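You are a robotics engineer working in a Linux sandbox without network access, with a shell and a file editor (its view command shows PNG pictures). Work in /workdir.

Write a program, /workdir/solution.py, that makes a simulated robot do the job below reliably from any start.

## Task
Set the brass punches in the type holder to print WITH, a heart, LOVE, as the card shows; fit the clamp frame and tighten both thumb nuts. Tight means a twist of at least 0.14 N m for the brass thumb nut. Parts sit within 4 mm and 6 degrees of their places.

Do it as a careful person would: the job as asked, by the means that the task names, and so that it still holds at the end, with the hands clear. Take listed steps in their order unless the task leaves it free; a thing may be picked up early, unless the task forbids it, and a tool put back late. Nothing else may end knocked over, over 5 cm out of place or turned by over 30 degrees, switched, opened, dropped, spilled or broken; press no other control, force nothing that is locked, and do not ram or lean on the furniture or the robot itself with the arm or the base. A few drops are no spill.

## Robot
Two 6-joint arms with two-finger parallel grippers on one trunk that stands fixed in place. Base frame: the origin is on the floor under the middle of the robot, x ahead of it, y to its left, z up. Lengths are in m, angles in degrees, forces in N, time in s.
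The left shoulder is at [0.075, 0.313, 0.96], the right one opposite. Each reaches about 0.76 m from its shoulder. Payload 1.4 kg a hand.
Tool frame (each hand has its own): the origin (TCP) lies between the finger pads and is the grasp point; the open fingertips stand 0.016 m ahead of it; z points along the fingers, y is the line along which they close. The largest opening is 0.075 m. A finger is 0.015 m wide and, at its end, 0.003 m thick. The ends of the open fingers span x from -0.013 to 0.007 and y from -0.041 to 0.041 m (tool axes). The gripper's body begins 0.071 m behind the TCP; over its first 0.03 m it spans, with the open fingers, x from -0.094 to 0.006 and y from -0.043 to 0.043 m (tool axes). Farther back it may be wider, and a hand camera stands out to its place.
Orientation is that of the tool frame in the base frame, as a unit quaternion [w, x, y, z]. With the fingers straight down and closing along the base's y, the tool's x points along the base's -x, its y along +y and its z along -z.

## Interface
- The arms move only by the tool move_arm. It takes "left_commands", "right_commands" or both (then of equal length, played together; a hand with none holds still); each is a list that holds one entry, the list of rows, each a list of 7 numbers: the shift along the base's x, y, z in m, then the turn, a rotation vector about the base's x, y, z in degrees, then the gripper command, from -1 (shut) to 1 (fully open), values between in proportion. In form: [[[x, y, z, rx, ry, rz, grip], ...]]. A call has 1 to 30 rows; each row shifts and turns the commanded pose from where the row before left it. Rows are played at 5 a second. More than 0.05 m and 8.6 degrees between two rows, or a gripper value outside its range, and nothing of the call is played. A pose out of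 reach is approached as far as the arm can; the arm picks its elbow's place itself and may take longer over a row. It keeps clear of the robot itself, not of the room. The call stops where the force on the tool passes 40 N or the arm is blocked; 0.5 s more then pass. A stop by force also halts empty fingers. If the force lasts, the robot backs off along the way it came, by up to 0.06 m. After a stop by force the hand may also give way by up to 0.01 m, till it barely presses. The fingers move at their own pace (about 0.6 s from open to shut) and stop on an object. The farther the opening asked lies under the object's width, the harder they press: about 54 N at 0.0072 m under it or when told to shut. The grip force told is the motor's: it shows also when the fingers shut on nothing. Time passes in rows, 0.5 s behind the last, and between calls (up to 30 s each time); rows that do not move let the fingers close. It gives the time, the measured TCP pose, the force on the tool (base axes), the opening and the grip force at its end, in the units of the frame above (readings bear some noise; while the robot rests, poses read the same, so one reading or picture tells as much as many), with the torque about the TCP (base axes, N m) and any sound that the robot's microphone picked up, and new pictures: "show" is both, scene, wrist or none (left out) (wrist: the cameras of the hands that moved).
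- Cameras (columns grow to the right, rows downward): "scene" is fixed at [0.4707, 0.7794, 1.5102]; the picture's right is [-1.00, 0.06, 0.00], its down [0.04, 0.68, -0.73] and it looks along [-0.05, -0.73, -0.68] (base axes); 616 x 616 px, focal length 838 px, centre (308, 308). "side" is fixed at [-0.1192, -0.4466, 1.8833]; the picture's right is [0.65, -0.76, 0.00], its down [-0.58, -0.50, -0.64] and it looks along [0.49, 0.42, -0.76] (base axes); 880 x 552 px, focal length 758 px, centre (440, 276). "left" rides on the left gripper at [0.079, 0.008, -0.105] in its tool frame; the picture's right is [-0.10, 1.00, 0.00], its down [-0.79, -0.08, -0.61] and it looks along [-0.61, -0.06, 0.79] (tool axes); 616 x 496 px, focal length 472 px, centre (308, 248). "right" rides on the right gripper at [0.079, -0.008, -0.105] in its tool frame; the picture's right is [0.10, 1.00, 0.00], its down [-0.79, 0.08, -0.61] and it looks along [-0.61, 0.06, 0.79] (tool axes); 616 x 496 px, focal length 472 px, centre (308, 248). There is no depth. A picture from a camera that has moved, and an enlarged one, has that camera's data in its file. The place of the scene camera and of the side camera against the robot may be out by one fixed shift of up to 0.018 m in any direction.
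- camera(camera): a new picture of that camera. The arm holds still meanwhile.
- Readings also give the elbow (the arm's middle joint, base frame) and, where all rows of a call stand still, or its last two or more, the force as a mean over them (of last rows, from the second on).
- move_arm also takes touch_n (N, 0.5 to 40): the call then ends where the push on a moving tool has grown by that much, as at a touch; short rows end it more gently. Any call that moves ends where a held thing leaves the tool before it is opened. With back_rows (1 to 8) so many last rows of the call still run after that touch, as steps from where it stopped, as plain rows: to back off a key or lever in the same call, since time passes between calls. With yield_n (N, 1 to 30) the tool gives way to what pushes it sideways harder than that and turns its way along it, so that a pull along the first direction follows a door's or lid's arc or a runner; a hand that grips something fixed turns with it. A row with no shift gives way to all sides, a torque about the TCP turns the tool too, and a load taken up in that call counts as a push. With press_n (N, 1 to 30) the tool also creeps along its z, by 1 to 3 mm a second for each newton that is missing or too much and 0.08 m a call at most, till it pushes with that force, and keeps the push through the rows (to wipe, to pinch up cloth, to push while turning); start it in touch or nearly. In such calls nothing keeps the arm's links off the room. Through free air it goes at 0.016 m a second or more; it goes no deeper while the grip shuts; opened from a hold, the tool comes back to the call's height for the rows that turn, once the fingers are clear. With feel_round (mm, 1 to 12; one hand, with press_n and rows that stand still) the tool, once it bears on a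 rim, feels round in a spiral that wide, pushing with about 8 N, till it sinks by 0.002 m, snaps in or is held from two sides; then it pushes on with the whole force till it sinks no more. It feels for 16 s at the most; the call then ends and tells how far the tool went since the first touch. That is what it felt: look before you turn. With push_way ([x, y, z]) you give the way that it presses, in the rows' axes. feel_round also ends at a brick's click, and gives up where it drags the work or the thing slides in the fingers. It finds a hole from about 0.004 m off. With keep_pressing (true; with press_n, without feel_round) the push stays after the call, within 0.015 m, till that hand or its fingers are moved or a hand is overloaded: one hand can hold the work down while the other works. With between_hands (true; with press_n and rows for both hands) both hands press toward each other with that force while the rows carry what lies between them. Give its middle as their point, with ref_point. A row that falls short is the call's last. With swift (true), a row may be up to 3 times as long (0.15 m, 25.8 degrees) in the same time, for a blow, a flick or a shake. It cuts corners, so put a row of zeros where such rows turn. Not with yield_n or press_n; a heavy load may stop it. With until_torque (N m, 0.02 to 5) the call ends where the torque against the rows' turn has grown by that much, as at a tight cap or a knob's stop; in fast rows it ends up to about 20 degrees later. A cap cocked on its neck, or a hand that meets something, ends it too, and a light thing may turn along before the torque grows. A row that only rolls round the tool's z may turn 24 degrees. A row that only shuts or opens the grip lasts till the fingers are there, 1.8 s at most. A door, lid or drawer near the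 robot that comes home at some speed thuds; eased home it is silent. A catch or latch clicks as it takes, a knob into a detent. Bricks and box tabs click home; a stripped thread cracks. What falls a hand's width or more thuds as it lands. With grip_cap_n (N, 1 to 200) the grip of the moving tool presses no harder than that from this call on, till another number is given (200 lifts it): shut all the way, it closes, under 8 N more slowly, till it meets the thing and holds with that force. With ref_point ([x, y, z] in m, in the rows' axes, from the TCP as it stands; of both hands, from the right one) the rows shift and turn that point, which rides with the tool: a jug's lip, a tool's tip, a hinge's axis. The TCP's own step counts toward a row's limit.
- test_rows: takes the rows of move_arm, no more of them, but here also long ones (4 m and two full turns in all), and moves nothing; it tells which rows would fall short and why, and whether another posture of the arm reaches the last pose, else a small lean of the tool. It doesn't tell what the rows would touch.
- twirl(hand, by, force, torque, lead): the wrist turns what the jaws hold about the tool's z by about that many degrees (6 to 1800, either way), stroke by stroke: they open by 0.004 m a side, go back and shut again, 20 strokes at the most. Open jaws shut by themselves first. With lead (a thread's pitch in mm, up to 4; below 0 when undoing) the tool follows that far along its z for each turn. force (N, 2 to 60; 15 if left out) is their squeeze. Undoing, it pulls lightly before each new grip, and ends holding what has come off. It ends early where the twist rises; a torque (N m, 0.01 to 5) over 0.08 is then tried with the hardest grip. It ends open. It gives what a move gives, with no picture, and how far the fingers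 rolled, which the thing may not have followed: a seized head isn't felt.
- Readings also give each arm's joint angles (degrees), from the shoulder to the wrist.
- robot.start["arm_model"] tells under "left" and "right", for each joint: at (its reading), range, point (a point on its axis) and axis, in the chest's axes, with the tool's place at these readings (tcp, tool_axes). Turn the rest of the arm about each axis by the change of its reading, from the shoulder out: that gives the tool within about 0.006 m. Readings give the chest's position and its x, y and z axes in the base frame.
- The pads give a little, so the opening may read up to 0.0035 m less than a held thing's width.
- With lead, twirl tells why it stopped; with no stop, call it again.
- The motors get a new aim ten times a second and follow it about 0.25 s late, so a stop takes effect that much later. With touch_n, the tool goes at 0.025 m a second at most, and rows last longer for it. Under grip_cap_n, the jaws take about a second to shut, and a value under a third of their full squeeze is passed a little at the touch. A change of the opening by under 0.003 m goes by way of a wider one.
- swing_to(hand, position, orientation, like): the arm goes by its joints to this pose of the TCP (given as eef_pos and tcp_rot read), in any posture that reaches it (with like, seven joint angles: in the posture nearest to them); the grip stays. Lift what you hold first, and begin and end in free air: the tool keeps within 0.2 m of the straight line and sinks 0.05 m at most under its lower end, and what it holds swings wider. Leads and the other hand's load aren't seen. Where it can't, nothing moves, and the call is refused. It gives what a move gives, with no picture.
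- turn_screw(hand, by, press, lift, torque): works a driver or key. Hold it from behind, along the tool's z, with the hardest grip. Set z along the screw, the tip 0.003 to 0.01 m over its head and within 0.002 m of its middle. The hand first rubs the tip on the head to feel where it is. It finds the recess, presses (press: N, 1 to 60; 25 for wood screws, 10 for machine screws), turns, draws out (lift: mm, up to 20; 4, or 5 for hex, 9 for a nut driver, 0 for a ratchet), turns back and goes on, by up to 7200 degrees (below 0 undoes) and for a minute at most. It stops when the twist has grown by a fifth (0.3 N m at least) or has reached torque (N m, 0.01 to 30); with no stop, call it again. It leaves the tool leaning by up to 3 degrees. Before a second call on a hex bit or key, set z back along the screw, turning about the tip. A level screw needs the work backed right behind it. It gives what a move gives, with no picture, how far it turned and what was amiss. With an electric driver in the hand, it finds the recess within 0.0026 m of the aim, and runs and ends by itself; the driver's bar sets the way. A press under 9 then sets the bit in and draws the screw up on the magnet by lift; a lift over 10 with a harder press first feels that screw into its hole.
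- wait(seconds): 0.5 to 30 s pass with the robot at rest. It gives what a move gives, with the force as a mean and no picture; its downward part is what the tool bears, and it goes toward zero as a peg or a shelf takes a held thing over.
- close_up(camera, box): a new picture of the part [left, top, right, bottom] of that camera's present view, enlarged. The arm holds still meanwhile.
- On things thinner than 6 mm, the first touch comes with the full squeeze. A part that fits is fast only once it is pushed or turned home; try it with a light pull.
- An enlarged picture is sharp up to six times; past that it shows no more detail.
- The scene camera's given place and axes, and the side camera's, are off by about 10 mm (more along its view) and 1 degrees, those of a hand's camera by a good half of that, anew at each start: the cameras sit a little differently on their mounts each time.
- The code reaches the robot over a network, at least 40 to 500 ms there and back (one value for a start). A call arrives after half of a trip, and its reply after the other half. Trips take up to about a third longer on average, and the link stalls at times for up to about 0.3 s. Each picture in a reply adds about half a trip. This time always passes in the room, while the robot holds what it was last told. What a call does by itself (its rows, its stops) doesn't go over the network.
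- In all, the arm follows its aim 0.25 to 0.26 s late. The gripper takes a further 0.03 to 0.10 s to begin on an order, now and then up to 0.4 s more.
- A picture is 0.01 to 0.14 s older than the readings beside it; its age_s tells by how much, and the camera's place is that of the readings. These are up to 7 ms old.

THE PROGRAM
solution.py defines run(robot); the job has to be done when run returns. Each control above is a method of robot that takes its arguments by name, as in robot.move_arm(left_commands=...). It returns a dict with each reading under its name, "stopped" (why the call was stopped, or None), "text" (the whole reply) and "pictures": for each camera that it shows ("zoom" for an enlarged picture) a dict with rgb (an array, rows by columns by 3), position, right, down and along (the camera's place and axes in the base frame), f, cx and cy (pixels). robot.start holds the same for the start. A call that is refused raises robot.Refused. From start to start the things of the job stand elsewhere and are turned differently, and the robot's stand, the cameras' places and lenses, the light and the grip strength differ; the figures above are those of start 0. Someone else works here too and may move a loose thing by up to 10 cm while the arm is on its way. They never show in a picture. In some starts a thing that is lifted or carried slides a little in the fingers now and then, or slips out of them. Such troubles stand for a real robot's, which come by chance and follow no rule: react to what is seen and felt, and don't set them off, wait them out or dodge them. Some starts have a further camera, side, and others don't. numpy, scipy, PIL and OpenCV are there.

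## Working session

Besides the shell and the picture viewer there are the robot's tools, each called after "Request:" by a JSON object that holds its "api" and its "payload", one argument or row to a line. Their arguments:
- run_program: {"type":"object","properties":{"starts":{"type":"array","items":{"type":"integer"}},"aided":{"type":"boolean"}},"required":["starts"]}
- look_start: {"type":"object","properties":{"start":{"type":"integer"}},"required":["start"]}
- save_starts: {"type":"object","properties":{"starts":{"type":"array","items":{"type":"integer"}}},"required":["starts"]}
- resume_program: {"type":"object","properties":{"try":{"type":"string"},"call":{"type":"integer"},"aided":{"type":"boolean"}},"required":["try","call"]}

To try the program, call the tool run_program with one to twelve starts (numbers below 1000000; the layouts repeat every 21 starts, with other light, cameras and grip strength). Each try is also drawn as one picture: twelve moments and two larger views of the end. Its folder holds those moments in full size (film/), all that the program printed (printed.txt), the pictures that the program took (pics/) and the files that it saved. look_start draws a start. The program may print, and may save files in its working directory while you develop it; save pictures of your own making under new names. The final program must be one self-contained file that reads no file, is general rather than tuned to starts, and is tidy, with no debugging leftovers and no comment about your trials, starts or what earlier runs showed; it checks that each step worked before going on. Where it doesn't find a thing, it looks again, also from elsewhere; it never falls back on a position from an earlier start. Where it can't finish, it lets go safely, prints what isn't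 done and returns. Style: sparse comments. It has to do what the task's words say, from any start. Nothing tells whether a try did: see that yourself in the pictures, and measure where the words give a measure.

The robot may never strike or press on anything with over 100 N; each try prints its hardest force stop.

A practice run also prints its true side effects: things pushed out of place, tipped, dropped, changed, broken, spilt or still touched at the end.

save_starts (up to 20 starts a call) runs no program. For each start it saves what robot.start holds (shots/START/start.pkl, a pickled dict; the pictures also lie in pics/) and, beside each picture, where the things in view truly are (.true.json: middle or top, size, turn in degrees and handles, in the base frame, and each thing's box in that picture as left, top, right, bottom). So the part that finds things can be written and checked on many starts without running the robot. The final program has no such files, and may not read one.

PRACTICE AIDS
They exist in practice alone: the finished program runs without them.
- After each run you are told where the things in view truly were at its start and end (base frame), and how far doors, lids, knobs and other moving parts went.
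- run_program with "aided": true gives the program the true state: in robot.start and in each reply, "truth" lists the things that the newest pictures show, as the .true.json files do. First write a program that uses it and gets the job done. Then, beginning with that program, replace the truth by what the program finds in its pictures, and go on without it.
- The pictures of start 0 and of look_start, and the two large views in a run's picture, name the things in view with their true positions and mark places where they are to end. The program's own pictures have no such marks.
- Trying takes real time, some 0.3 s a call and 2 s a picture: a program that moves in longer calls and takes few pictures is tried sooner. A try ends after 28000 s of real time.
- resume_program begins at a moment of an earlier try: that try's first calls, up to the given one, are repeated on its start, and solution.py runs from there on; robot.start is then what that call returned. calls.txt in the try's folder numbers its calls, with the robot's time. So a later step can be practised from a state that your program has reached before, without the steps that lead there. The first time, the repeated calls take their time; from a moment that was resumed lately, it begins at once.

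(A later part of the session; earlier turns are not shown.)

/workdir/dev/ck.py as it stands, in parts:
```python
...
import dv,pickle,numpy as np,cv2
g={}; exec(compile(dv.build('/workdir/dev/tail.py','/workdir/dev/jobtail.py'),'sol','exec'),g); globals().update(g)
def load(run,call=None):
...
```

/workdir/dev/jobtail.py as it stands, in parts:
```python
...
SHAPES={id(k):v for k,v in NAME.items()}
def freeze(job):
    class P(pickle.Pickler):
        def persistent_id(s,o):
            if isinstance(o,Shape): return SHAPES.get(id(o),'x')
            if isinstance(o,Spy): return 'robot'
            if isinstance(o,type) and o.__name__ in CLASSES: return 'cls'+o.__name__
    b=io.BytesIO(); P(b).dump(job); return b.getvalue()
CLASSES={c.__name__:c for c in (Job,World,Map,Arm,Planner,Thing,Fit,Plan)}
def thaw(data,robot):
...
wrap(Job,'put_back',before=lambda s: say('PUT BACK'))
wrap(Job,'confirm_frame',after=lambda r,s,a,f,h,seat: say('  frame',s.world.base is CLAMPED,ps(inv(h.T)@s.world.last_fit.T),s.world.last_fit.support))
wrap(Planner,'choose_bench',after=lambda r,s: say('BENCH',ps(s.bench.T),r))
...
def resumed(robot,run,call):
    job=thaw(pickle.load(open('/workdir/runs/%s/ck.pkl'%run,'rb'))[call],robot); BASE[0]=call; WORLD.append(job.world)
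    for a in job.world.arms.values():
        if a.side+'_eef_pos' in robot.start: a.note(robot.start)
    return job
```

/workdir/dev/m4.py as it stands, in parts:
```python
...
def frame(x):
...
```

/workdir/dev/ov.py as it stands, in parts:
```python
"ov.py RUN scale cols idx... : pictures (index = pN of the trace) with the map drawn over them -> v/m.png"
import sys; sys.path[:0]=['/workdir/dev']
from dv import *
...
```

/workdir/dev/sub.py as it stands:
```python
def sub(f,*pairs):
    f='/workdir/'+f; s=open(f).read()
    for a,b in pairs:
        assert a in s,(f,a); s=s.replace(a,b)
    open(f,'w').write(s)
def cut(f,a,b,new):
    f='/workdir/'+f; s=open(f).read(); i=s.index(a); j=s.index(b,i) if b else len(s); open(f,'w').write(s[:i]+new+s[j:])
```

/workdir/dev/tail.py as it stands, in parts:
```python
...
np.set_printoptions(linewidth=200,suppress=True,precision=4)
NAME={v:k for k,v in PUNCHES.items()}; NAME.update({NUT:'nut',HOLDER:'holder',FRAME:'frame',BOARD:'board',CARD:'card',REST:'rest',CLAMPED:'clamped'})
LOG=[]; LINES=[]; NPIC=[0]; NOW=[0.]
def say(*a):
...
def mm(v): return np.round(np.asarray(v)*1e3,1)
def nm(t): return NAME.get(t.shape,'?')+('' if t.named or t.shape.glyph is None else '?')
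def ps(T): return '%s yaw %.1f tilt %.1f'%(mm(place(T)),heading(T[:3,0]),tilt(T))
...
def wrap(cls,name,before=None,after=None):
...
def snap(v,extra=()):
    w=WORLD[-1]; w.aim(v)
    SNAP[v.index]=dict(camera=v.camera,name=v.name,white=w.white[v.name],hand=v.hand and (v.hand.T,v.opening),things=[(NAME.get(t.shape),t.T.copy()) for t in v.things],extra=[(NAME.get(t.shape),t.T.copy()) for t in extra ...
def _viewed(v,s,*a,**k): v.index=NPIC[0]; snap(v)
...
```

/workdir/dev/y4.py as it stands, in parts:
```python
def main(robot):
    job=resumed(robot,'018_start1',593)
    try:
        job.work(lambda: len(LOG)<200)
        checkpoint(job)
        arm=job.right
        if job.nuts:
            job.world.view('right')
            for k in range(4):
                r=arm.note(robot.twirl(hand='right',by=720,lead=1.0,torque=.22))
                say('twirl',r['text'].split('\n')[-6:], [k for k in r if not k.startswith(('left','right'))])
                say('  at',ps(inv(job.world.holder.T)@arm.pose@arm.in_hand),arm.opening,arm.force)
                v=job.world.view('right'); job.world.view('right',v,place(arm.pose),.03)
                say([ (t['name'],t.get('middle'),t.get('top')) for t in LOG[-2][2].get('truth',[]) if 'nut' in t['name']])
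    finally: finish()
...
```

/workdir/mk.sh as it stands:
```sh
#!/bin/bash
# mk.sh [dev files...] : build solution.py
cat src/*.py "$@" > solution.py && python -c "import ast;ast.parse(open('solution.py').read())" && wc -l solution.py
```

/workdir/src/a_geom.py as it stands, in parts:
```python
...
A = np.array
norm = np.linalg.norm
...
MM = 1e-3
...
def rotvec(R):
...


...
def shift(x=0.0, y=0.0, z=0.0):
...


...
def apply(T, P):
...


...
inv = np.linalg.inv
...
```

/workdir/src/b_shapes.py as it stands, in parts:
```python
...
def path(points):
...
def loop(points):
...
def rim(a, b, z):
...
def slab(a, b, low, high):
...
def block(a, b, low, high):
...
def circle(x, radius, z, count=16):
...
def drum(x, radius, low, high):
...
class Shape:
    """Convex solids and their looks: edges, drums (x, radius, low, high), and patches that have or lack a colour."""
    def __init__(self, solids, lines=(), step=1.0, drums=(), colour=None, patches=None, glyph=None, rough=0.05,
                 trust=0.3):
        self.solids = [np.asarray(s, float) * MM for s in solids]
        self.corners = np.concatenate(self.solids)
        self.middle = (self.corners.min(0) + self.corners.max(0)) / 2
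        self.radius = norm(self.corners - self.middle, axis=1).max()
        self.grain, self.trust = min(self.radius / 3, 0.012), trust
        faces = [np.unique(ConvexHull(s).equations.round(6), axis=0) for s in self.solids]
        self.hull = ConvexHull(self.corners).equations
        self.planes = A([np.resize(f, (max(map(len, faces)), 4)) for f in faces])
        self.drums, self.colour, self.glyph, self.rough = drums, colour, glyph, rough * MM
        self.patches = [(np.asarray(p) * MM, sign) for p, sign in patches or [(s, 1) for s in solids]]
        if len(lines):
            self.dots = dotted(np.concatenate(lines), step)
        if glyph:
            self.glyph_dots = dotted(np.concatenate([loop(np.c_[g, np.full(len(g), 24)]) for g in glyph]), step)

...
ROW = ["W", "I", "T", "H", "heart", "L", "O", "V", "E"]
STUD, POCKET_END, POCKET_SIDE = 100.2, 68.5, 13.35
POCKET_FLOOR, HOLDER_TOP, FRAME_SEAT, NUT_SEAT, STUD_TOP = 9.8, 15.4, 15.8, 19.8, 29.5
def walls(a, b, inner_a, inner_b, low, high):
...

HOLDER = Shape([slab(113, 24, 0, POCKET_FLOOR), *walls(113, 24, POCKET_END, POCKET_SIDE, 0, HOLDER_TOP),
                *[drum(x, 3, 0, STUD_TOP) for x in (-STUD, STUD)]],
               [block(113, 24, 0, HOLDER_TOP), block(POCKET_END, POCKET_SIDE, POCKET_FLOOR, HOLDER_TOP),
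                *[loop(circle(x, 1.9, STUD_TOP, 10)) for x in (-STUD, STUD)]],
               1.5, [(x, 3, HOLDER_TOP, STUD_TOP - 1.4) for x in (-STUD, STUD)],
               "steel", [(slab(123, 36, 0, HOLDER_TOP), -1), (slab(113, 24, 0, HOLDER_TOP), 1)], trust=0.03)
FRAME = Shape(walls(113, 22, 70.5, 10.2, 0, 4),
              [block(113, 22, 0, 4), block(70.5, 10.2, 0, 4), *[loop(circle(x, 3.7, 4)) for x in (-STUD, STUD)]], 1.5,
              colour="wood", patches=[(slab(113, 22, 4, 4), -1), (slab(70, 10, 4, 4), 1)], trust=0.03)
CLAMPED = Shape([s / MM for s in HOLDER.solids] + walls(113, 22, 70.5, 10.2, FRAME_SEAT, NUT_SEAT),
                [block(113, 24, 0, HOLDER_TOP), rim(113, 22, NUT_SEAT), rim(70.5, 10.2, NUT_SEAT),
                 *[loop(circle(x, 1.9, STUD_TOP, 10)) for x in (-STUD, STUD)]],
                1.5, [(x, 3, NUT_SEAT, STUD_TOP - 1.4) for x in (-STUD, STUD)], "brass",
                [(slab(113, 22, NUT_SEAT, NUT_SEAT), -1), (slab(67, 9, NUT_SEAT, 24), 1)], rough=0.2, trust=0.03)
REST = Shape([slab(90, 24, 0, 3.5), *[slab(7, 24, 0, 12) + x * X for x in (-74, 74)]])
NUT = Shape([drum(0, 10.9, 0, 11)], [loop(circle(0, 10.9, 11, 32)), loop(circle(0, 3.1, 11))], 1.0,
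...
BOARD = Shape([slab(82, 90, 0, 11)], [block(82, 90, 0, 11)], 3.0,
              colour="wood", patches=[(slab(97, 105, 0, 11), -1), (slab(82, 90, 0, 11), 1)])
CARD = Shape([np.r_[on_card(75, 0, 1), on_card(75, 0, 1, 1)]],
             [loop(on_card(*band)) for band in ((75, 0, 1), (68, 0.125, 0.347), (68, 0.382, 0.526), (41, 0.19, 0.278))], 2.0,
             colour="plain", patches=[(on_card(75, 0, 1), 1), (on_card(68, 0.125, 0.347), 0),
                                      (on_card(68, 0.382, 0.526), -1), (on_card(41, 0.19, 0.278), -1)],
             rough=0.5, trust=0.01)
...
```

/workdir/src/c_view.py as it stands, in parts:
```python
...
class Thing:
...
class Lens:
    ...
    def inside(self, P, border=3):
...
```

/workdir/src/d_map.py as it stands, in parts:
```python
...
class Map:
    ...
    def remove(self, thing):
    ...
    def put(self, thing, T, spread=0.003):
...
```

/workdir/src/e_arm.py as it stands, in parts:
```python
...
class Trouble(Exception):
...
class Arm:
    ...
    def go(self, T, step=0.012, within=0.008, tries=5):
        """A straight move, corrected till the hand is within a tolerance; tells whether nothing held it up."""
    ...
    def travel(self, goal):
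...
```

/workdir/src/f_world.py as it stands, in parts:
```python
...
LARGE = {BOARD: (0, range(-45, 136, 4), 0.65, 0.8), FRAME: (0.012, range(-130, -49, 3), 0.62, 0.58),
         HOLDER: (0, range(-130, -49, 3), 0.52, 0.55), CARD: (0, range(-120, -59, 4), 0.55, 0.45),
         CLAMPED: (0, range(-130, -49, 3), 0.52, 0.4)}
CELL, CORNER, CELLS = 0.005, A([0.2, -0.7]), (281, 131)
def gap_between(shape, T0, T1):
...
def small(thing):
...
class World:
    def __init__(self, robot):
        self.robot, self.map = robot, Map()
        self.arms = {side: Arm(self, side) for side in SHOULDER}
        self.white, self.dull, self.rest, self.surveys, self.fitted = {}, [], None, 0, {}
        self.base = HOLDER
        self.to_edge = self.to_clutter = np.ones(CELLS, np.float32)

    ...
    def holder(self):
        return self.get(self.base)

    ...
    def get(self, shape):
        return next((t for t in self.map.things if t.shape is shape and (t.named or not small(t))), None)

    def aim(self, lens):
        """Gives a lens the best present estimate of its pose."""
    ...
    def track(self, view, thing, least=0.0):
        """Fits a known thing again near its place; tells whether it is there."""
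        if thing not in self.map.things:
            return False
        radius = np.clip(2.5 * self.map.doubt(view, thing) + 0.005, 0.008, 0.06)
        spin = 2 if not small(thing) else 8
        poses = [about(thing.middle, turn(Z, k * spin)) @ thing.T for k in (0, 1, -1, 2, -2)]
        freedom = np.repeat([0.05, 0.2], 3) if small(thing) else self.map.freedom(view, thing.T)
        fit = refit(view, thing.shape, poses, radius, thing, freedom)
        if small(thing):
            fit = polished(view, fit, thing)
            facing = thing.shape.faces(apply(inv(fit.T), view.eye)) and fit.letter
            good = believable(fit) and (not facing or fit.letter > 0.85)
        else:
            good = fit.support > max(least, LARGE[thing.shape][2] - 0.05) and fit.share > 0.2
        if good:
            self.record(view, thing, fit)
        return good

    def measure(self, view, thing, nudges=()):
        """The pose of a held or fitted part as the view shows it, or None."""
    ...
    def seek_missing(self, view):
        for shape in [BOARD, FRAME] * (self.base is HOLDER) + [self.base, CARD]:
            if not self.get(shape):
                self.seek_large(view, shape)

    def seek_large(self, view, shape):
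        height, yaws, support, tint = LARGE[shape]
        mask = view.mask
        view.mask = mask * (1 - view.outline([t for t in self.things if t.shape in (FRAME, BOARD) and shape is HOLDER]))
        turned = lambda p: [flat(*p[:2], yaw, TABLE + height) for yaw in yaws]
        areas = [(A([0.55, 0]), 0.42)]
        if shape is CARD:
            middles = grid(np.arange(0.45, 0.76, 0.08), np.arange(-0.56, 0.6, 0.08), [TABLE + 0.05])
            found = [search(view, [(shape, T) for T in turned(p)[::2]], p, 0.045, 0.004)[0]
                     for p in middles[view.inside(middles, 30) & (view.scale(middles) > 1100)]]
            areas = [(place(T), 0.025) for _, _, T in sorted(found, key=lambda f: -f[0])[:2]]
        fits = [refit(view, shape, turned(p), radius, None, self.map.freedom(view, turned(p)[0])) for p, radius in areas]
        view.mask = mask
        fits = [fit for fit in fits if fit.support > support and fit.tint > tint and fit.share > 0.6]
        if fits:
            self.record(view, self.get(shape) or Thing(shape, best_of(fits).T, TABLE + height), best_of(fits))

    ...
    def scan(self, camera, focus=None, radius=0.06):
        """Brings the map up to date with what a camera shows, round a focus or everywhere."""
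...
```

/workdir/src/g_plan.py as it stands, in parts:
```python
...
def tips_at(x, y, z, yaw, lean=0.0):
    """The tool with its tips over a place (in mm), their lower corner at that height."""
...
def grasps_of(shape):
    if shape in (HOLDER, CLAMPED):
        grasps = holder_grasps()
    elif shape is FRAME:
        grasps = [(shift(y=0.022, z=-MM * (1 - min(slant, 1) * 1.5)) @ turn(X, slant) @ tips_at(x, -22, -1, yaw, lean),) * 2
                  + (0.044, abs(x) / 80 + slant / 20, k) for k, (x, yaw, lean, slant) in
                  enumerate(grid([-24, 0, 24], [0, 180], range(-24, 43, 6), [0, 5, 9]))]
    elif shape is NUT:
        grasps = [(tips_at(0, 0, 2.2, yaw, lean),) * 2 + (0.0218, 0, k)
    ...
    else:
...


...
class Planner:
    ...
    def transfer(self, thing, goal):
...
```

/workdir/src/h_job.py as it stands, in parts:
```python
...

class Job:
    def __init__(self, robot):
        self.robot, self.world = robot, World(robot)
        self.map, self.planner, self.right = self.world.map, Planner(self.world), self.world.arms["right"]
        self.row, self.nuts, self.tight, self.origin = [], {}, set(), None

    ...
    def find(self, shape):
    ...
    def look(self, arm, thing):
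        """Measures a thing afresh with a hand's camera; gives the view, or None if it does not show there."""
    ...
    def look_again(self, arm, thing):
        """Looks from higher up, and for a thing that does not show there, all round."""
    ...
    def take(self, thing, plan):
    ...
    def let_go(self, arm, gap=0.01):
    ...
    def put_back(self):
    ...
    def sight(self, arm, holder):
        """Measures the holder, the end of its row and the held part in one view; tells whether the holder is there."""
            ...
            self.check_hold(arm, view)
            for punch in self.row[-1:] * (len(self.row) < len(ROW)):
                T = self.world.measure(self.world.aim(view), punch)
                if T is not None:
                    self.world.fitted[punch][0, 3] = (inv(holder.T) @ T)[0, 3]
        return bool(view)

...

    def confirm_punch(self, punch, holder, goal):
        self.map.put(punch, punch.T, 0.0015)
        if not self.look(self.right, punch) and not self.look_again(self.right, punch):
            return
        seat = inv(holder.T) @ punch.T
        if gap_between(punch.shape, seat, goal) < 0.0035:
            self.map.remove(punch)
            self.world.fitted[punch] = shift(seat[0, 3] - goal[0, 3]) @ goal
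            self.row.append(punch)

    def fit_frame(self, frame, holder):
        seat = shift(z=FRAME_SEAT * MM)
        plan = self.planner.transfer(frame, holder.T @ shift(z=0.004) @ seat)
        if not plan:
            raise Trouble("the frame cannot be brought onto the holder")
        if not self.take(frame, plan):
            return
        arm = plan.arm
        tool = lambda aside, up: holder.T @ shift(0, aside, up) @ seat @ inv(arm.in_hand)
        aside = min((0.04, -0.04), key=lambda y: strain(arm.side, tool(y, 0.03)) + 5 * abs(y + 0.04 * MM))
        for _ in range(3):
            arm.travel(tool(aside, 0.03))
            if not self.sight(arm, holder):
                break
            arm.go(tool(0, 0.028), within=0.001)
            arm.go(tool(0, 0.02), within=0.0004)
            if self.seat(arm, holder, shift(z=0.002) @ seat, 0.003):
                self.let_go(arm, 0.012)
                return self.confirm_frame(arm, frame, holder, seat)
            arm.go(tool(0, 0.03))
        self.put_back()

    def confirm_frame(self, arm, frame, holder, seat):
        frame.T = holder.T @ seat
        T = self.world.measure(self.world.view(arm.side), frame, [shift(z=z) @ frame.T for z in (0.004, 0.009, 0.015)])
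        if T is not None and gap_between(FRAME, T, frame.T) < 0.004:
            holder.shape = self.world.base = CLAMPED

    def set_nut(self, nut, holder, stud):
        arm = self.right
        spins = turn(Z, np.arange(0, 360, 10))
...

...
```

```bash
cd /workdir; ./bk.sh pre_filled; python - <<'E'
import sys; sys.path[:0]=['/workdir/dev']
from sub import *
sub('src/b_shapes.py',
("""                 trust=0.3):
        self.solids =""","""                 trust=0.3, kind=None):
        self.kind, self.solids = kind or self,"""),
("""HOLDER = Shape([slab(113, 24, 0, POCKET_FLOOR), *walls(113, 24, POCKET_END, POCKET_SIDE, 0, HOLDER_TOP),
                *[drum(x, 3, 0, STUD_TOP) for x in (-STUD, STUD)]],
               [block(113, 24, 0, HOLDER_TOP), block(POCKET_END, POCKET_SIDE, POCKET_FLOOR, HOLDER_TOP),
                *[loop(circle(x, 1.9, STUD_TOP, 10)) for x in (-STUD, STUD)]],
               1.5, [(x, 3, HOLDER_TOP, STUD_TOP - 1.4) for x in (-STUD, STUD)],
               "steel", [(slab(123, 36, 0, HOLDER_TOP), -1), (slab(113, 24, 0, HOLDER_TOP), 1)], trust=0.03)
""",'''def holder_shape(row=(), clamped=False, kind=None):
    """The holder: empty, with a row of (punch, seat), or also with the frame on."""
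    solids = [slab(113, 24, 0, POCKET_FLOOR), *walls(113, 24, POCKET_END, POCKET_SIDE, 0, HOLDER_TOP),
              *[drum(x, 3, 0, STUD_TOP) for x in (-STUD, STUD)]]
    lines = [block(113, 24, 0, HOLDER_TOP), *[loop(circle(x, 1.9, STUD_TOP, 10)) for x in (-STUD, STUD)]]
    lines += [loop(apply(seat, np.c_[g, np.full(len(g), 24)] * MM) / MM) for shape, seat in row for g in shape.glyph]
    patches = [(slab(123, 36, 0, HOLDER_TOP), -1), (slab(113, 24, 0, HOLDER_TOP), 1)]
    if row:
        solids += [slab(67, 13, 0, POCKET_FLOOR + 6), slab(67, 9, 0, POCKET_FLOOR + 22)]
        patches.append((slab(69, 13, HOLDER_TOP, POCKET_FLOOR + 24), 0))
    else:
        lines.append(block(POCKET_END, POCKET_SIDE, POCKET_FLOOR, HOLDER_TOP))
    if clamped:
        solids += walls(113, 22, 70.5, 10.2, FRAME_SEAT, NUT_SEAT)
        lines += [rim(113, 22, NUT_SEAT), rim(70.5, 10.2, NUT_SEAT)]
        patches = [(slab(123, 36, 0, HOLDER_TOP), -1), (slab(113, 24, 0, STUD_TOP + 5), 0)]
    drums = [(x, 3, HOLDER_TOP, STUD_TOP - 1.4) for x in (-STUD, STUD)]
    return Shape(solids, lines, 1.5, drums, "steel", patches, rough=0.25 if row else 0.05, trust=0.03, kind=kind)


HOLDER = holder_shape()
'''))
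cut('src/b_shapes.py','CLAMPED = Shape(','REST = Shape','')
sub('src/f_world.py',
("""CARD: (0, range(-120, -59, 4), 0.55, 0.45),
         CLAMPED: (0, range(-130, -49, 3), 0.52, 0.4)}""","""CARD: (0, range(-120, -59, 4), 0.55, 0.45)}"""),
("self.base = HOLDER\n","self.base, self.clamped = HOLDER, False\n"),
("return self.get(self.base)","return self.get(HOLDER)"),
("if t.shape is shape and (t.named or not small(t))","if t.shape.kind is shape and (t.named or not small(t))"),
("LARGE[thing.shape][2]","LARGE[thing.shape.kind][2]"),
("""[BOARD, FRAME] * (self.base is HOLDER) + [self.base, CARD]:
            if not self.get(shape):""","""[BOARD, FRAME] * (not self.clamped) + [self.base, CARD]:
            if not self.get(shape.kind):"""),
("= LARGE[shape]\n","= LARGE[shape.kind]\n"),
("and shape is HOLDER]))","and shape is self.base]))"),
("self.get(shape) or Thing(shape, best_of","self.get(shape.kind) or Thing(shape, best_of"),
)
sub('src/g_plan.py',("    if shape in (HOLDER, CLAMPED):","    if shape.kind is HOLDER:"))
sub('dev/tail.py',(",CLAMPED:'clamped'",""),("def nm(t): return NAME.get(t.shape,'?')","def nm(t): return NAME.get(t.shape.kind,'?')"),
("things=[(NAME.get(t.shape),","things=[(NAME.get(t.shape.kind),"),("extra=[(NAME.get(t.shape),","extra=[(NAME.get(t.shape.kind),"))
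sub('dev/jobtail.py',("if isinstance(o,Shape): return SHAPES.get(id(o),'x')","if isinstance(o,Shape) and (o.kind is o): return SHAPES.get(id(o),'x')"),
("(Job,World,Map,Arm,Planner,Thing,Fit,Plan)","(Job,World,Map,Arm,Planner,Thing,Fit,Plan,Shape)"),
("s.world.base is CLAMPED","s.world.clamped"),
("    for a in job.world.arms.values():\n        if a.side","    job.world.__dict__.setdefault('clamped',False)\n    for a in job.world.arms.values():\n        if a.side"))
E
grep -n "CLAMPED\|base is\|world.base" src/*.py dev/*.py
```

```text
src/h_job.py:236:            holder.shape = self.world.base = CLAMPED
src/h_job.py:256:        holder = self.find(world.base)
src/h_job.py:259:            if world.base is HOLDER:
src/h_job.py:268:        elif world.base is HOLDER:
dev/dv.py:22:NAME={v:k for k,v in PUNCHES.items()}; NAME.update({NUT:'nut',HOLDER:'holder',FRAME:'frame',BOARD:'board',CARD:'card',REST:'rest',CLAMPED:'clamped'})
```

```bash
cd /workdir; sed -i "s/,CLAMPED:'clamped'//" dev/dv.py; python - <<'E'
import sys; sys.path[:0]=['/workdir/dev']
from sub import *
cut('src/h_job.py','    def confirm_punch(','    def set_nut(','''    def confirm_punch(self, punch, holder, goal):
        self.map.put(punch, punch.T, 0.0015)
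        if not self.look(self.right, punch) and not self.look_again(self.right, punch):
            return
        seat = inv(holder.T) @ punch.T
        if seated(seat, goal):
            self.map.remove(punch)
            self.world.fitted[punch] = shift(apply(seat, FACE)[0] - goal[0, 3]) @ goal
            self.row.append(punch)

    def check_row(self, holder):
        """Reads the whole row over; from a punch that is amiss on, it has to be set anew."""
        world, found = self.world, {}
        for x, y, z in ((25, 0, 70), (-35, 0, 70), (0, 8, 85), (-50, -8, 60), (35, -8, 60)):
            self.right.travel(holder.T @ tips_at(x, y, z, 180))
            view = self.look(self.right, holder)
            for punch in (p for p in self.row if view and p not in found and view.inside(punch.middle, 70)):
                T, goal = world.measure(world.aim(view), punch), world.fitted[punch]
                if T is not None and seated(inv(holder.T) @ T, goal):
                    found[punch] = shift(apply(inv(holder.T) @ T, FACE)[0] - goal[0, 3]) @ goal
            if len(found) == len(ROW):
                self.seats, world.fitted = [(punch.shape, found[punch]) for punch in self.row], {}
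                holder.shape = world.base = holder_shape(self.seats, kind=HOLDER)
                return
        if not view:
            return self.look_again(self.right, holder)
        while any(punch not in found for punch in self.row):
            punch = self.row.pop()
            self.map.put(punch, holder.T @ world.fitted.pop(punch))
        world.scan("right")

    def fit_frame(self, frame, holder):
        seat = shift(z=FRAME_SEAT * MM)
        plan = self.planner.transfer(frame, holder.T @ shift(z=0.004) @ seat)
        if not plan:
            raise Trouble("the frame cannot be brought onto the holder")
        if not self.take(frame, plan):
            return
        arm = plan.arm
        tool = lambda up: holder.T @ shift(z=up) @ seat @ inv(arm.in_hand)
        arm.travel(tool(0.04))
        for _ in range(3):
            if not self.sight(arm, holder):
                break
            arm.go(tool(0.026), within=0.001)
            self.sight(arm, holder)
            arm.go(tool(0.021), within=0.0004)
            if self.seat(arm, holder, shift(z=0.001) @ seat, 0.003):
                self.let_go(arm, 0.012)
                return self.confirm_frame(arm, frame, holder, seat)
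            arm.go(tool(0.035))
        self.put_back()

    def confirm_frame(self, arm, frame, holder, seat):
        view = self.look(arm, holder) or self.world.view(arm.side)
        frame.T = holder.T @ seat
        T = self.world.measure(view, frame, [shift(z=z) @ frame.T for z in (0.004, 0.009, 0.015)])
        if T is not None and gap_between(FRAME, T, frame.T) < 0.004:
            self.world.clamped = True
            holder.shape = self.world.base = holder_shape(self.seats, True, HOLDER)

''')
sub('src/h_job.py',("holder = self.find(world.base)","holder = self.find(HOLDER)"),
("            if world.base is HOLDER:\n","            if not world.clamped:\n"),
("        elif world.base is HOLDER:\n","        elif holder.shape is HOLDER:\n            self.check_row(holder)\n        elif not world.clamped:\n"),
("""

class Job:""","""FACE = 0.024 * Z


def seated(seat, goal):
    off = abs(apply(seat, FACE) - apply(goal, FACE))
    return (off < A([4, 1.8, 2.8]) * MM).all() and norm(rotvec(seat @ inv(goal))) < 12


class Job:"""),
("self.row, self.nuts, self.tight, self.origin = [], {}, set(), None","self.row, self.seats, self.nuts, self.tight, self.origin = [], [], {}, set(), None"),
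("for punch in self.row[-1:] * (len(self.row) < len(ROW)):","for punch in self.row[-1:] * (holder.shape is HOLDER):"),
("self.world.fitted[punch][0, 3] = (inv(holder.T) @ T)[0, 3]","self.world.fitted[punch][0, 3] = apply(inv(holder.T) @ T, FACE)[0]"))
open('/workdir/dev/jobtail.py','a').write('''wrap(Job,'check_row',after=lambda r,s,h: say('  row',len(s.row),[mm(T[0,3]) for _,T in s.seats]))
def truth(word):
    T=next((r[2]['truth'] for r in LOG[::-1] if r[2].get('truth')),[])
    return [(t['name'],t.get('middle') or t.get('top'),t.get('turn')) for t in T if word in t['name']]
''')
sub('dev/y4.py',("say([ (t['name'],t.get('middle'),t.get('top')) for t in LOG[-2][2].get('truth',[]) if 'nut' in t['name']])","say(truth('nut'))"),("len(LOG)<200","len(LOG)<120"))
E
./mk.sh dev/tail.py dev/jobtail.py dev/y4.py
```

```text
1896 solution.py
```

Request:
{"api": "resume_program", "payload": {
  "try": "018_start1",
  "call": 593,
  "aided": true
}}

```text
start 1: the program ran to its end; ended at 922 s after 2 calls; force stops 0; side effects: none; picture: runs/020_start1/film.png
truly, at the start (base frame, m): type holder middle [0.476, -0.111, 0.775], turned 76.0 degrees; letter w punch middle [0.338, 0.228, 0.772], turned -92.0 degrees; letter i punch middle [0.298, 0.162, 0.772], turned -170.0 degrees; letter t punch middle [0.502, 0.239, 0.772], turned 32.0 degrees; letter h punch middle [0.417, 0.142, 0.782], turned 116.0 degrees; heart punch middle [0.455, 0.272, 0.772], turned 20.0 degrees; letter l punch middle [0.332, 0.171, 0.783], turned 28.0 degrees; letter o punch middle [0.376, 0.036, 0.783], turned 38.0 degrees; letter v punch middle [0.297, 0.022, 0.772], turned 113.0 degrees; letter e punch middle [0.434, 0.219, 0.772], turned 173.0 degrees;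 clamp frame middle [0.349, -0.13, 0.774], turned -92.0 degrees; brass thumb nut middle [0.574, -0.041, 0.765], turned -87.0 degrees; brass thumb nut middle [0.324, -0.345, 0.765], turned -121.0 degrees; letter n punch middle [0.418, 0.081, 0.78], turned -90.0 degrees; type board middle [0.418, 0.1, 0.765], turned -90.0 degrees; letter a punch middle [0.48, 0.157, 0.78], turned -90.0 degrees
truly, at the end (base frame, m): type holder middle [0.402, -0.263, 0.775], turned 78.0 degrees; letter w punch middle [0.391, -0.32, 0.782], turned -102.0 degrees; letter i punch middle [0.394, -0.305, 0.782], turned -102.0 degrees; letter t punch middle [0.396, -0.293, 0.782], turned -102.0 degrees; letter h punch middle [0.399, -0.278, 0.782], turned 78.0 degrees; heart punch middle [0.402, -0.263, 0.782], turned -102.0 degrees; letter l punch middle [0.406, -0.249, 0.782], turned -102.0 degrees; letter o punch middle [0.409, -0.235, 0.782], turned 78.0 degrees; letter v punch middle [0.412, -0.219, 0.782], turned -102.0 degrees; letter e punch middle [0.415, -0.205, 0.782], turned -102.0 degrees; clamp frame middle [0.349, -0.13, 0.774], turned -92.0 degrees; brass thumb nut middle [0.574, -0.041, 0.765], turned -87.0 degrees; brass thumb nut middle [0.324, -0.345, 0.765], turned -121.0 degrees; setting card middle [0.49, -0.344, 0.815], turned -90.0 degrees; frame rest middle [0.349, -0.13, 0.766], turned -92.0 degrees; plywood plaque middle [0.615, -0.33, 0.764], turned -102.0 degrees
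 "solution.py", line 1770, in work
    if not more() or not self.step():
                         ~~~~~~~~~^^
  File "solution.py", line 1804, in g
    r=f(*a,**k)
  File "solution.py", line 1743, in step
    self.check_row(holder)
    ~~~~~~~~~~~~~~^^^^^^^^
  File "solution.py", line 1804, in g
    r=f(*a,**k)
  File "solution.py", line 1667, in check_row
    for punch in (p for p in self.row if view and p not in found and view.inside(punch.middle, 70)):
                 ^^^^^^^^^^^^^^^^^^^^^^^^^^^^^^^^^^^^^^^^^^^^^^^^^^^^^^^^^^^^^^^^^^^^^^^^^^^^^^^^^^
  File "solution.py", line 1667, in <genexpr>
    for punch in (p for p in self.row if view and p not in found and view.inside(punch.middle, 70)):
                                                                                 ^^^^^
NameError: cannot access free variable 'punch' where it is not associated with a value in enclosing scope

calls 2 pics 1 t 921.9 cpu 1
```

```bash
cd /workdir; cut -c1-330 runs/020_start1/trace.txt | grep -v MAP | head -90
```

```text
  0 p0       0 CK 593
  2 p1     922   saw r holder [ 408.3 -262.5  760. ] yaw -102.0 tilt 0.0 d [-0.2 -0.1 -0. ] sup 0.77 tint 0.28 let 0.00 sh 0.61
  2 p1     922   saw r frame [ 355.5 -130.1  772. ] yaw -92.7 tilt 0.0 d [ 0.  0. -0.] sup 0.68 tint 0.34 let 0.00 sh 0.27
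  2 p1     922 Traceback (most recent call last):
  File "solution.py", line 1821, in run
    try: main(Spy(robot))
         ~~~~^^^^^^^^^^^^
  File "solution.py", line 1884, in main
    job.work(lambda: len(LOG)<120)
    ~~~~~~~~^^^^^^^^^^^^^^^^^^^^^^
  File "solution.py", line 1770, in work
    if not more() or not self.step():
                         ~~~~~~~~~^^
  File "solution.py", line 1804, in g
    r=f(*a,**k)
  File "solution.py", line 1743, in step
    self.check_row(holder)
    ~~~~~~~~~~~~~~^^^^^^^^
  File "solution.py", line 1804, in g
    r=f(*a,**k)
  File "solution.py", line 1667, in check_row
    for punch in (p for p in self.row if view and p not in found and view.inside(punch.middle, 70)):
                 ^^^^^^^^^^^^^^^^^^^^^^^^^^^^^^^^^^^^^^^^^^^^^^^^^^^^^^^^^^^^^^^^^^^^^^^^^^^^^^^^^^
  File "solution.py", line 1667, in <genexpr>
    for punch in (p for p in self.row if view and p not in found and view.inside(punch.middle, 70)):
                                                                                 ^^^^^
NameError: cannot access free variable 'punch' where it is not associated with a value in enclosing scope

  2 p1     922 left dq [-0.1 -0.1  0.2 -0.1 -0.   0.5] sag [0.  0.6 0.1 5.7 5.5 0. ] shift [0.5 0.3 0.1] cam [-0.12 -0.13 -0.02] foot [6.6 2.2 1.2] [ 0.1 -0.5] link [1.  1.5]
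  2 p1     922 right dq [ 0.5  0.2 -0.2 -2.9 -3.7  1. ] sag [ 0.   0.8 -0.   6.5  3.6  0. ] shift [-1.1  0.  -0.3] cam [0.21 0.31 0.01] foot [-11.7   5.7   1.7] [ 0.2 -0.9] link [1.  2.5]
```

```bash
cd /workdir; python -c "import pyflakes" 2>&1 | tail -1; sed -i 's/view.inside(punch.middle, 70))/view.inside(p.middle, 70))/' src/h_job.py; ./mk.sh dev/tail.py dev/jobtail.py dev/y4.py
```

```text
ModuleNotFoundError: No module named 'pyflakes'
1896 solution.py
```

Request:
{"api": "resume_program", "payload": {
  "try": "018_start1",
  "call": 593,
  "aided": true
}}

```text
start 1: the program ran to its end; ended at 1118 s after 120 calls; force stops 0; side effects: none; picture: runs/021_start1/film.png
truly, at the start (base frame, m): type holder middle [0.476, -0.111, 0.775], turned 76.0 degrees; letter w punch middle [0.338, 0.228, 0.772], turned -92.0 degrees; letter i punch middle [0.298, 0.162, 0.772], turned -170.0 degrees; letter t punch middle [0.502, 0.239, 0.772], turned 32.0 degrees; letter h punch middle [0.417, 0.142, 0.782], turned 116.0 degrees; heart punch middle [0.455, 0.272, 0.772], turned 20.0 degrees; letter l punch middle [0.332, 0.171, 0.783], turned 28.0 degrees; letter o punch middle [0.376, 0.036, 0.783], turned 38.0 degrees; letter v punch middle [0.297, 0.022, 0.772], turned 113.0 degrees; letter e punch middle [0.434, 0.219, 0.772], turned 173.0 degrees; clamp frame middle [0.349, -0.13, 0.774], turned -92.0 degrees; brass thumb nut middle [0.574, -0.041, 0.765], turned -87.0 degrees; brass thumb nut middle [0.324, -0.345, 0.765], turned -121.0 degrees; letter n punch middle [0.418, 0.081, 0.78], turned -90.0 degrees; type board middle [0.418, 0.1, 0.765], turned -90.0 degrees; letter a punch middle [0.48, 0.157, 0.78], turned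 -90.0 degrees
truly, at the end (base frame, m): type holder middle [0.402, -0.263, 0.775], turned 78.0 degrees; letter w punch middle [0.391, -0.32, 0.782], turned -102.0 degrees; letter i punch middle [0.394, -0.305, 0.782], turned -102.0 degrees; letter t punch middle [0.396, -0.294, 0.782], turned -102.0 degrees; letter h punch middle [0.399, -0.279, 0.782], turned 78.0 degrees; heart punch middle [0.403, -0.263, 0.782], turned -102.0 degrees; letter l punch middle [0.406, -0.249, 0.782], turned -102.0 degrees; letter o punch middle [0.409, -0.235, 0.782], turned 78.0 degrees; letter v punch middle [0.412, -0.219, 0.782], turned -102.0 degrees; letter e punch middle [0.415, -0.205, 0.782], turned -102.0 degrees; clamp frame middle [0.403, -0.264, 0.778], turned -102.0 degrees; brass thumb nut middle [0.574, -0.041, 0.765], turned -87.0 degrees; brass thumb nut middle [0.324, -0.345, 0.765], turned -121.0 degrees; setting card middle [0.49, -0.344, 0.815], turned -90.0 degrees; frame rest middle [0.349, -0.13, 0.766], turned -92.0 degrees; plywood plaque middle [0.615, -0.33, 0.764], turned -102.0 degrees
calls 120 pics 19 t 1117.8 cpu 22
```

```bash
cd /workdir; cut -c1-400 runs/021_start1/trace.txt | grep -v MAP | head -90
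```

```text
  0 p0       0 CK 593
  2 p1     922   saw r holder [ 408.3 -262.5  760. ] yaw -102.0 tilt 0.0 d [-0.2 -0.1 -0. ] sup 0.77 tint 0.28 let 0.00 sh 0.61
  2 p1     922   saw r frame [ 355.5 -130.1  772. ] yaw -92.7 tilt 0.0 d [ 0.  0. -0.] sup 0.68 tint 0.34 let 0.00 sh 0.27
  2 p1     922   row 9 [np.float64(57.7), np.float64(42.6), np.float64(30.6), np.float64(14.4), np.float64(-1.1), np.float64(-16.2), np.float64(-31.4), np.float64(-47.6), np.float64(-61.6)]
  2 p1     922 CK 595
  2 p1     922 TAKE frame [ 355.5 -130.1  772. ] yaw -92.7 tilt 0.0 right lean 0 slant 0 w44.0 sp56 k120 c0.26 -> [ 408.3 -262.8  779.8] yaw -102.0 tilt 0.0
  4 p2     926   saw r frame [ 355.3 -129.5  772. ] yaw -92.8 tilt 0.0 d [-0.1  0.5  0. ] sup 0.90 tint 0.72 let 0.00 sh 0.75
  6 p2     928     go True n 2 err [ 0.6 -0.   0.1] 0.2 F [-1.  1.  1.] 
 11 p2     934     go True n 5 err [-1.2 -0.5 -0.1] 0.1 F [ 3.  2. -1.] 
 13 p2     937     push [[0.0, 0.0, 28.0]] F [ 0. -0. -4.] 
 13 p2     937   took op 43.60
 16 p4     939   NEW r T [ 402.  -292.7  769.9] yaw -101.9 tilt 0.1 d [-0.   0.6 -1. ] sup 0.84 tint 0.48 let 0.95 sh 0.83
 16 p4     939   NEW r heart [ 409.6 -254.4  769.6] yaw -104.3 tilt 16.2 d [0. 0. 0.] sup 0.65 tint 0.64 let 0.97 sh 0.52
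 17 p5     939   NEW r O [ 415.6 -233.5  769.9] yaw 78.0 tilt 2.2 d [0. 0. 0.] sup 0.85 tint 0.43 let 0.96 sh 0.70
 17 p5     939   saw r holder [ 408.4 -262.6  760. ] yaw -102.0 tilt 0.0 d [ 0.1  0.2 -0. ] sup 0.65 tint 0.41 let 0.00 sh 0.53
 17 p5     939   hold True d [-2.  -0.   1.1] [ 3.  -0.2  0. ] sup 0.63 let 0.00 sh 0.76
 22 p5     951     go True n 5 err [-2.1 -0.3 -1. ] 0.2 F [ 3.  1. -4.] in holder [ 0.8 -2.1 40.8] [-0.2 -0.1 -0. ]
 23 p6     951   saw r holder [ 408.2 -263.2  760. ] yaw -101.9 tilt 0.0 d [-0.1 -0.1 -0. ] sup 0.80 tint 0.37 let 0.00 sh 0.60
 23 p6     951   hold True d [-2.2  0.2  1.2] [-1.   0.5 -0.1] sup 0.71 let 0.00 sh 0.79
 28 p6     957     go True n 5 err [ 0.8 -0.3  0.7] 0.3 F [-0. -0. -0.] in holder [ 0.2  0.9 37.5] [ 0.2 -0.   0. ]
 29 p6     960     push [[-0.0, -0.0, -22.7]] F [ 1.  3. 22.] in holder [ 2.5 -1.4 25.6] [ 0.1 -0.7 -0.1]
 30 p6     962     push [[1.5, -0.3, -0.7], [-2.9, 0.6, -0.0], [1.5, -0.3, 0.0]] F [-2.  4. 23.] in holder [ 2.6 -0.9 25.5] [ 0.  -1.  -0.2]
 31 p6     965     push [[-0.3, -1.5, -0.7], [0.6, 2.9, 0.0], [-0.3, -1.5, -0.0]] F [-1.  2. 25.] in holder [ 2.6 -1.1 25.3] [-0.  -1.2 -0.2]
 32 p6     969     push [[2.4, -0.5, -0.7], [-4.9, 1.0, -0.0], [2.4, -0.5, 0.0]] F [-2.  4. 25.] in holder [ 3.4 -2.3 24.4] [-0.2 -1.4 -0.2]
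 33 p6     973     push [[3.0, 1.9, -0.7], [-5.9, -3.9, -0.0], [3.0, 1.9, 0.0]] F [-2.  5. 27.] in holder [ 3.5 -2.  24.3] [-0.1 -1.5 -0.2]
 34 p6     978     push [[1.9, -3.0, -0.7], [-3.9, 5.9, 0.0], [1.9, -3.0, -0.0]] F [-1.  6. 26.] in holder [ 3.8 -2.2 23.7] [-0.  -1.8 -0.2]
 35 p6     979     go False n 1 err [  2.1   3.  -13.8] 1.4 F [ 4.  1. -2.] in holder [-3.8  1.4 37. ] [-0.1  1.4 -0.3]
 36 p7     979   saw r holder [ 408.6 -263.4  759.9] yaw -102.0 tilt 0.0 d [ 0.4 -0.3 -0. ] sup 0.85 tint 0.54 let 0.00 sh 0.50
 36 p7     979   hold True d [-1.  -0.  -0.4] [-0.6 -0.5  0. ] sup 0.74 let 0.00 sh 0.77
 38 p7     983     go True n 2 err [-0.1  0.6 -0.5] 0.3 F [ 4.  1. -2.] in holder [-0.7 -0.3 41.4] [-0.1  0.3  0. ]
 39 p8     983   saw r holder [ 408.6 -263.3  759.9] yaw -102.0 tilt 0.0 d [-0.   0.2  0. ] sup 0.84 tint 0.51 let 0.00 sh 0.51
 39 p8     983   hold True d [ 0.6  0.  -0.2] [ 0.7 -0.1  0.1] sup 0.77 let 0.00 sh 0.76
 44 p8     988     go True n 5 err [-0.4  0.1 -0.3] 0.2 F [ 6.  1. -4.] in holder [-0.1 -0.3 36.5] [ 0.2  0.1 -0.1]
 45 p8     990     push [[-0.0, -0.0, -21.7]] F [-1.  2. 22.] in holder [ 2.5 -0.8 25.5] [ 0.2 -0.9 -0.3]
 46 p8     993     push [[1.5, -0.3, -0.7], [-2.9, 0.6, -0.0], [1.5, -0.3, 0.0]] F [-1.  2. 22.] in holder [ 2.4 -1.  25. ] [ 0.4 -1.2 -0.2]
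 47 p8     996     push [[-0.3, -1.5, -0.7], [0.6, 2.9, 0.0], [-0.3, -1.5, -0.0]] F [-1.  3. 24.] in holder [ 2.4 -0.8 25.1] [ 0.5 -1.4 -0.2]
 48 p8     999     push [[2.4, -0.5, -0.7], [-4.9, 1.0, -0.0], [2.4, -0.5, 0.0]] F [-2.  4. 23.] in holder [ 2.5 -1.  24.8] [ 0.6 -1.4 -0.2]
 49 p8    1004     push [[3.0, 1.9, -0.7], [-5.9, -3.8, -0.0], [3.0, 1.9, 0.0]] F [-1.  3. 26.] in holder [ 2.9 -1.5 24.4] [ 0.4 -1.5 -0.2]
 50 p8    1008     push [[1.9, -3.0, -0.7], [-3.8, 5.9, 0.0], [1.9, -3.0, -0.0]] F [-1.  4. 26.] in holder [ 2.8 -1.  24.4] [ 0.5 -2.1 -0.1]
 51 p8    1010     go False n 1 err [  1.2   2.5 -13.1] 2.0 F [ 0.  1. -4.] in holder [-3.2  0.7 37.8] [0.  2.  0.2]
 52 p9    1010   saw r holder [ 408.6 -263.7  759.9] yaw -102.1 tilt 0.0 d [ 0.  -0.4 -0. ] sup 0.85 tint 0.52 let 0.00 sh 0.51
 52 p9    1010   hold True d [-0.1 -0.  -0.9] [ 0.2 -0.3  0.1] sup 0.76 let 0.00 sh 0.76
 54 p9    1012     go True n 2 err [0.2 0.  0. ] 0.3 F [-5. -1. -1.] in holder [-0.   0.1 41.8] [-0.3 -0.1  0. ]
 55 p10   1012   saw r holder [ 408.2 -263.5  760. ] yaw -102.1 tilt 0.0 d [-0.4  0.   0. ] sup 0.89 tint 0.45 let 0.00 sh 0.51
 55 p10   1012   hold True d [ 0.1  0.  -0. ] [ 0.1 -0.   0. ] sup 0.76 let 0.00 sh 0.76
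 60 p10   1018     go True n 5 err [1.3 0.1 1.4] 0.3 F [-6. -1. -1.] in holder [-0.3  1.3 38.2] [ 0.  -0.3 -0.1]
 61 p10   1020     push [[-0.0, -0.0, -23.4]] F [-0.  3. 22.] in holder [ 2.2 -1.2 25.4] [ 0.  -1.2 -0.4]
 62 p10   1023     push [[1.5, -0.3, -0.7], [-2.9, 0.6, -0.0], [1.5, -0.3, 0.0]] F [-1.  3. 25.] in holder [ 2.2 -1.  25.1] [ 0.  -1.5 -0.2]
 63 p10   1025     push [[-0.3, -1.5, -0.7], [0.6, 2.9, 0.0], [-0.3, -1.5, -0.0]] F [-2.  4. 22.] in holder [ 2.1 -0.4 25.7] [ 0.1 -1.6 -0.4]
 64 p10   1029     push [[2.4, -0.5, -0.7], [-4.9, 1.1, -0.0], [2.4, -0.5, 0.0]] F [-1.  2. 25.] in holder [ 2.5 -1.7 24.4] [ 0.1 -1.6 -0.3]
 65 p10   1034     push [[3.0, 1.9, -0.7], [-5.9, -3.8, -0.0], [3.0, 1.9, 0.0]] F [-1.  4. 25.] in holder [ 2.6 -1.2 24.6] [ 0.1 -1.8 -0.2]
 66 p10   1038     push [[1.9, -3.0, -0.7], [-3.8, 5.9, 0.0], [1.9, -3.0, -0.0]] F [-1.  5. 27.] in holder [ 3.5 -2.4 23.6] [ 0.1 -2.6 -0.3]
 67 p10   1040     go False n 1 err [  2.1   1.3 -14.2] 1.7 F [-0.  1. -5.] in holder [-2.1  1.7 36.7] [-0.3  1.7 -0.3]
 67 p10   1040 PUT BACK
 69 p11   1042   hold True d [-0.6 -0.  -0.3] [-1.3 -0.1  0.1] sup 0.70 let 0.00 sh 0.76
 70 p11   1044     go True n 1 err [-1.9  0.9  0.1] 0.1 F [-3. -1. -1.] 
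 72 p11   1047     go True n 2 err [ 0.6 -0.3 -0.9] 0.4 F [-0.  1.  0.] 
 74 p11   1050     go True n 1 err [-1.2 -0.7 -0.6] 0.2 F [-1. -0. -2.] 
 75 p12   1050   saw r frame [ 356.8 -132.   772. ] yaw -92.8 tilt 0.0 d [ 1.  -2.4 -0.6] sup 0.86 tint 0.73 let 0.00 sh 0.82
 75 p12   1050 CK 668
 75 p12   1050 TAKE frame [ 356.8 -132.   772. ] yaw -92.8 tilt 0.0 right lean 6 slant 0 w44.0 sp56 k123 c0.27 -> [ 408.3 -263.4  779.7] yaw -102.2 tilt 0.0
 77 p13   1052   saw r frame [ 357.2 -131.5  772. ] yaw -92.9 tilt 0.0 d [0.5 0.5 0. ] sup 0.95 tint 0.64 let 0.00 sh 0.78
 79 p13   1055     go True n 2 err [0.7 0.4 0. ] 0.2 F [-3. -3.  0.] 
 81 p13   1057     go True n 2 err [-0.6 -0.4 -0. ] 0.3 F [-3. -3.  1.] 
 83 p13   1060     push [[0.0, 0.0, 28.0]] F [ 2. -1. -4.] 
 83 p13   1060   took op 43.60
 85 p14   1063   saw r holder [ 408.4 -263.9  760. ] yaw -102.1 tilt 0.0 d [ 0.  -0.6  0. ] sup 0.71 tint 0.36 let 0.00 sh 0.53
 85 p14   1063   hold True d [0.1 0.  0.7] [ 3.  -0.5 -0. ] sup 0.75 let 0.00 sh 0.80
 89 p14   1069     go True n 4 err [-0.  -0.2 -0.2] 0.1 F [-0.  1. -3.] in holder [ 0.2  0.  41.6] [-0.   0.1  0.1]
 90 p15   1069   saw r holder [ 408.4 -263.4  760. ] yaw -102.1 tilt 0.0 d [ 0.1  0.5 -0. ] sup 0.88 tint 0.41 let 0.00 sh 0.50
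 90 p15   1069   hold True d [-1.6  0.1  0.6] [-0.2  0.3 -0.1] sup 0.71 let 0.00 sh 0.81
 95 p15   1075     go True n 5 err [-0.6 -0.2 -0.5] 0.3 F [ 4.  0. -2.] in holder [ 0.3 -0.6 36.3] [-0.3 -0.1 -0.1]
 96 p15   1078     push [[-0.0, -0.0, -21.5]] F [-2.  1. 26.] in holder [ 0.9 -1.8 26.3] [-0.3 -0.2 -0.1]
 97 p15   1080     push [[1.5, -0.3, -0.7], [-2.9, 0.6, -0.0], [1.5, -0.3, 0.0]] F [-1.  0. 26.] in holder [ 1.6 -2.9 25.3] [-0.5 -0.4 -0.2]
 98 p15   1083     push [[-0.3, -1.5, -0.7], [0.6, 2.9, 0.0], [-0.3, -1.5, -0.0]] F [ 1.  2. 26.] in holder [ 2.6 -3.4 25.2] [-0.7 -0.7 -0.4]
 99 p15   1086     push [[2.4, -0.5, -0.7], [-4.9, 1.0, -0.0], [2.4, -0.5, 0.0]] F [-2.  2. 25.] in holder [ 2.3 -2.3 24.9] [-0.4 -0.6 -0.4]
100 p15   1091     push [[3.0, 1.9, -0.7], [-5.9, -3.8, -0.0], [3.0, 1.9, 0.0]] F [-2.  0. 26.] in holder [ 2.5 -3.  24.6] [-0.4 -0.6 -0.5]
101 p15   1096     push [[1.9, -3.0, -0.7], [-3.8, 5.9, 0.0], [1.9, -3.0, -0.0]] F [ 0.  4. 28.] in holder [ 3.5 -3.1 24.5] [-0.3 -1.1 -0.5]
102 p15   1097     go False n 1 err [  2.7   2.  -15.2] 1.0 F [-0.  1. -5.] in holder [-2.7  2.3 35.6] [0.1 1.  0.1]
103 p16   1097   saw r holder [ 408.9 -263.1  759.9] yaw -102.1 tilt 0.0 d [ 0.5  0.1 -0. ] sup 0.89 tint 0.53 let 0.00 sh 0.50
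104 p17   1097   hold True d [-0.4 -0.  -0.4] [-0.7 -0.2 -0.1] sup 0.67 let 0.00 sh 0.81
109 p17   1104     go True n 5 err [-0.  -0.   0.1] 0.1 F [ 3. -0. -4.] in holder [-0.   0.  41.9] [ 0.1  0.1 -0.1]
110 p18   1104   saw r holder [ 409.1 -263.1  759.9] yaw -102.1 tilt 0.0 d [0.5 0.1 0. ] sup 0.89 tint 0.42 let 0.00 sh 0.51
110 p18   1104   hold True d [ 0.3  0.  -0.1] [ 0.8 -0.4  0. ] sup 0.74 let 0.00 sh 0.81
115 p18   1110     go True n 5 err [-0.   0.2 -0.2] 0.1 F [ 0.  0. -4.] in holder [-0.2 -0.1 36.6] [-0.1  0.1  0. ]
116 p18   1112     push [[-0.0, -0.0, -21.8]] F [1. 1. 4.] in holder [-0.3 -0.2 20. ] [-0.1  0.1 -0.4]
117 p18   1115     push [[1.5, -0.3, -0.7], [-2.9, 0.6, 0.0], [1.5, -0.3, -0.0]] F [-4.  1.  5.] in holder [-0.3 -0.3 19.6] [-0.1  0.1 -0.4]
119 p18   1118     go True n 1 err [ 0.6 -0.5 -3.6] 0.2 F [ 1.  1. -2.] 
120 p19   1118   saw r holder [ 408.5 -263.6  760. ] yaw -102.0 tilt 0.0 d [-0.1 -0.4  0.1] sup 0.80 tint 0.41 let 0.00 sh 0.83
120 p19   1118   frame True [-1.4  0.4 15. ] yaw -0.1 tilt 2.4 0.78
```

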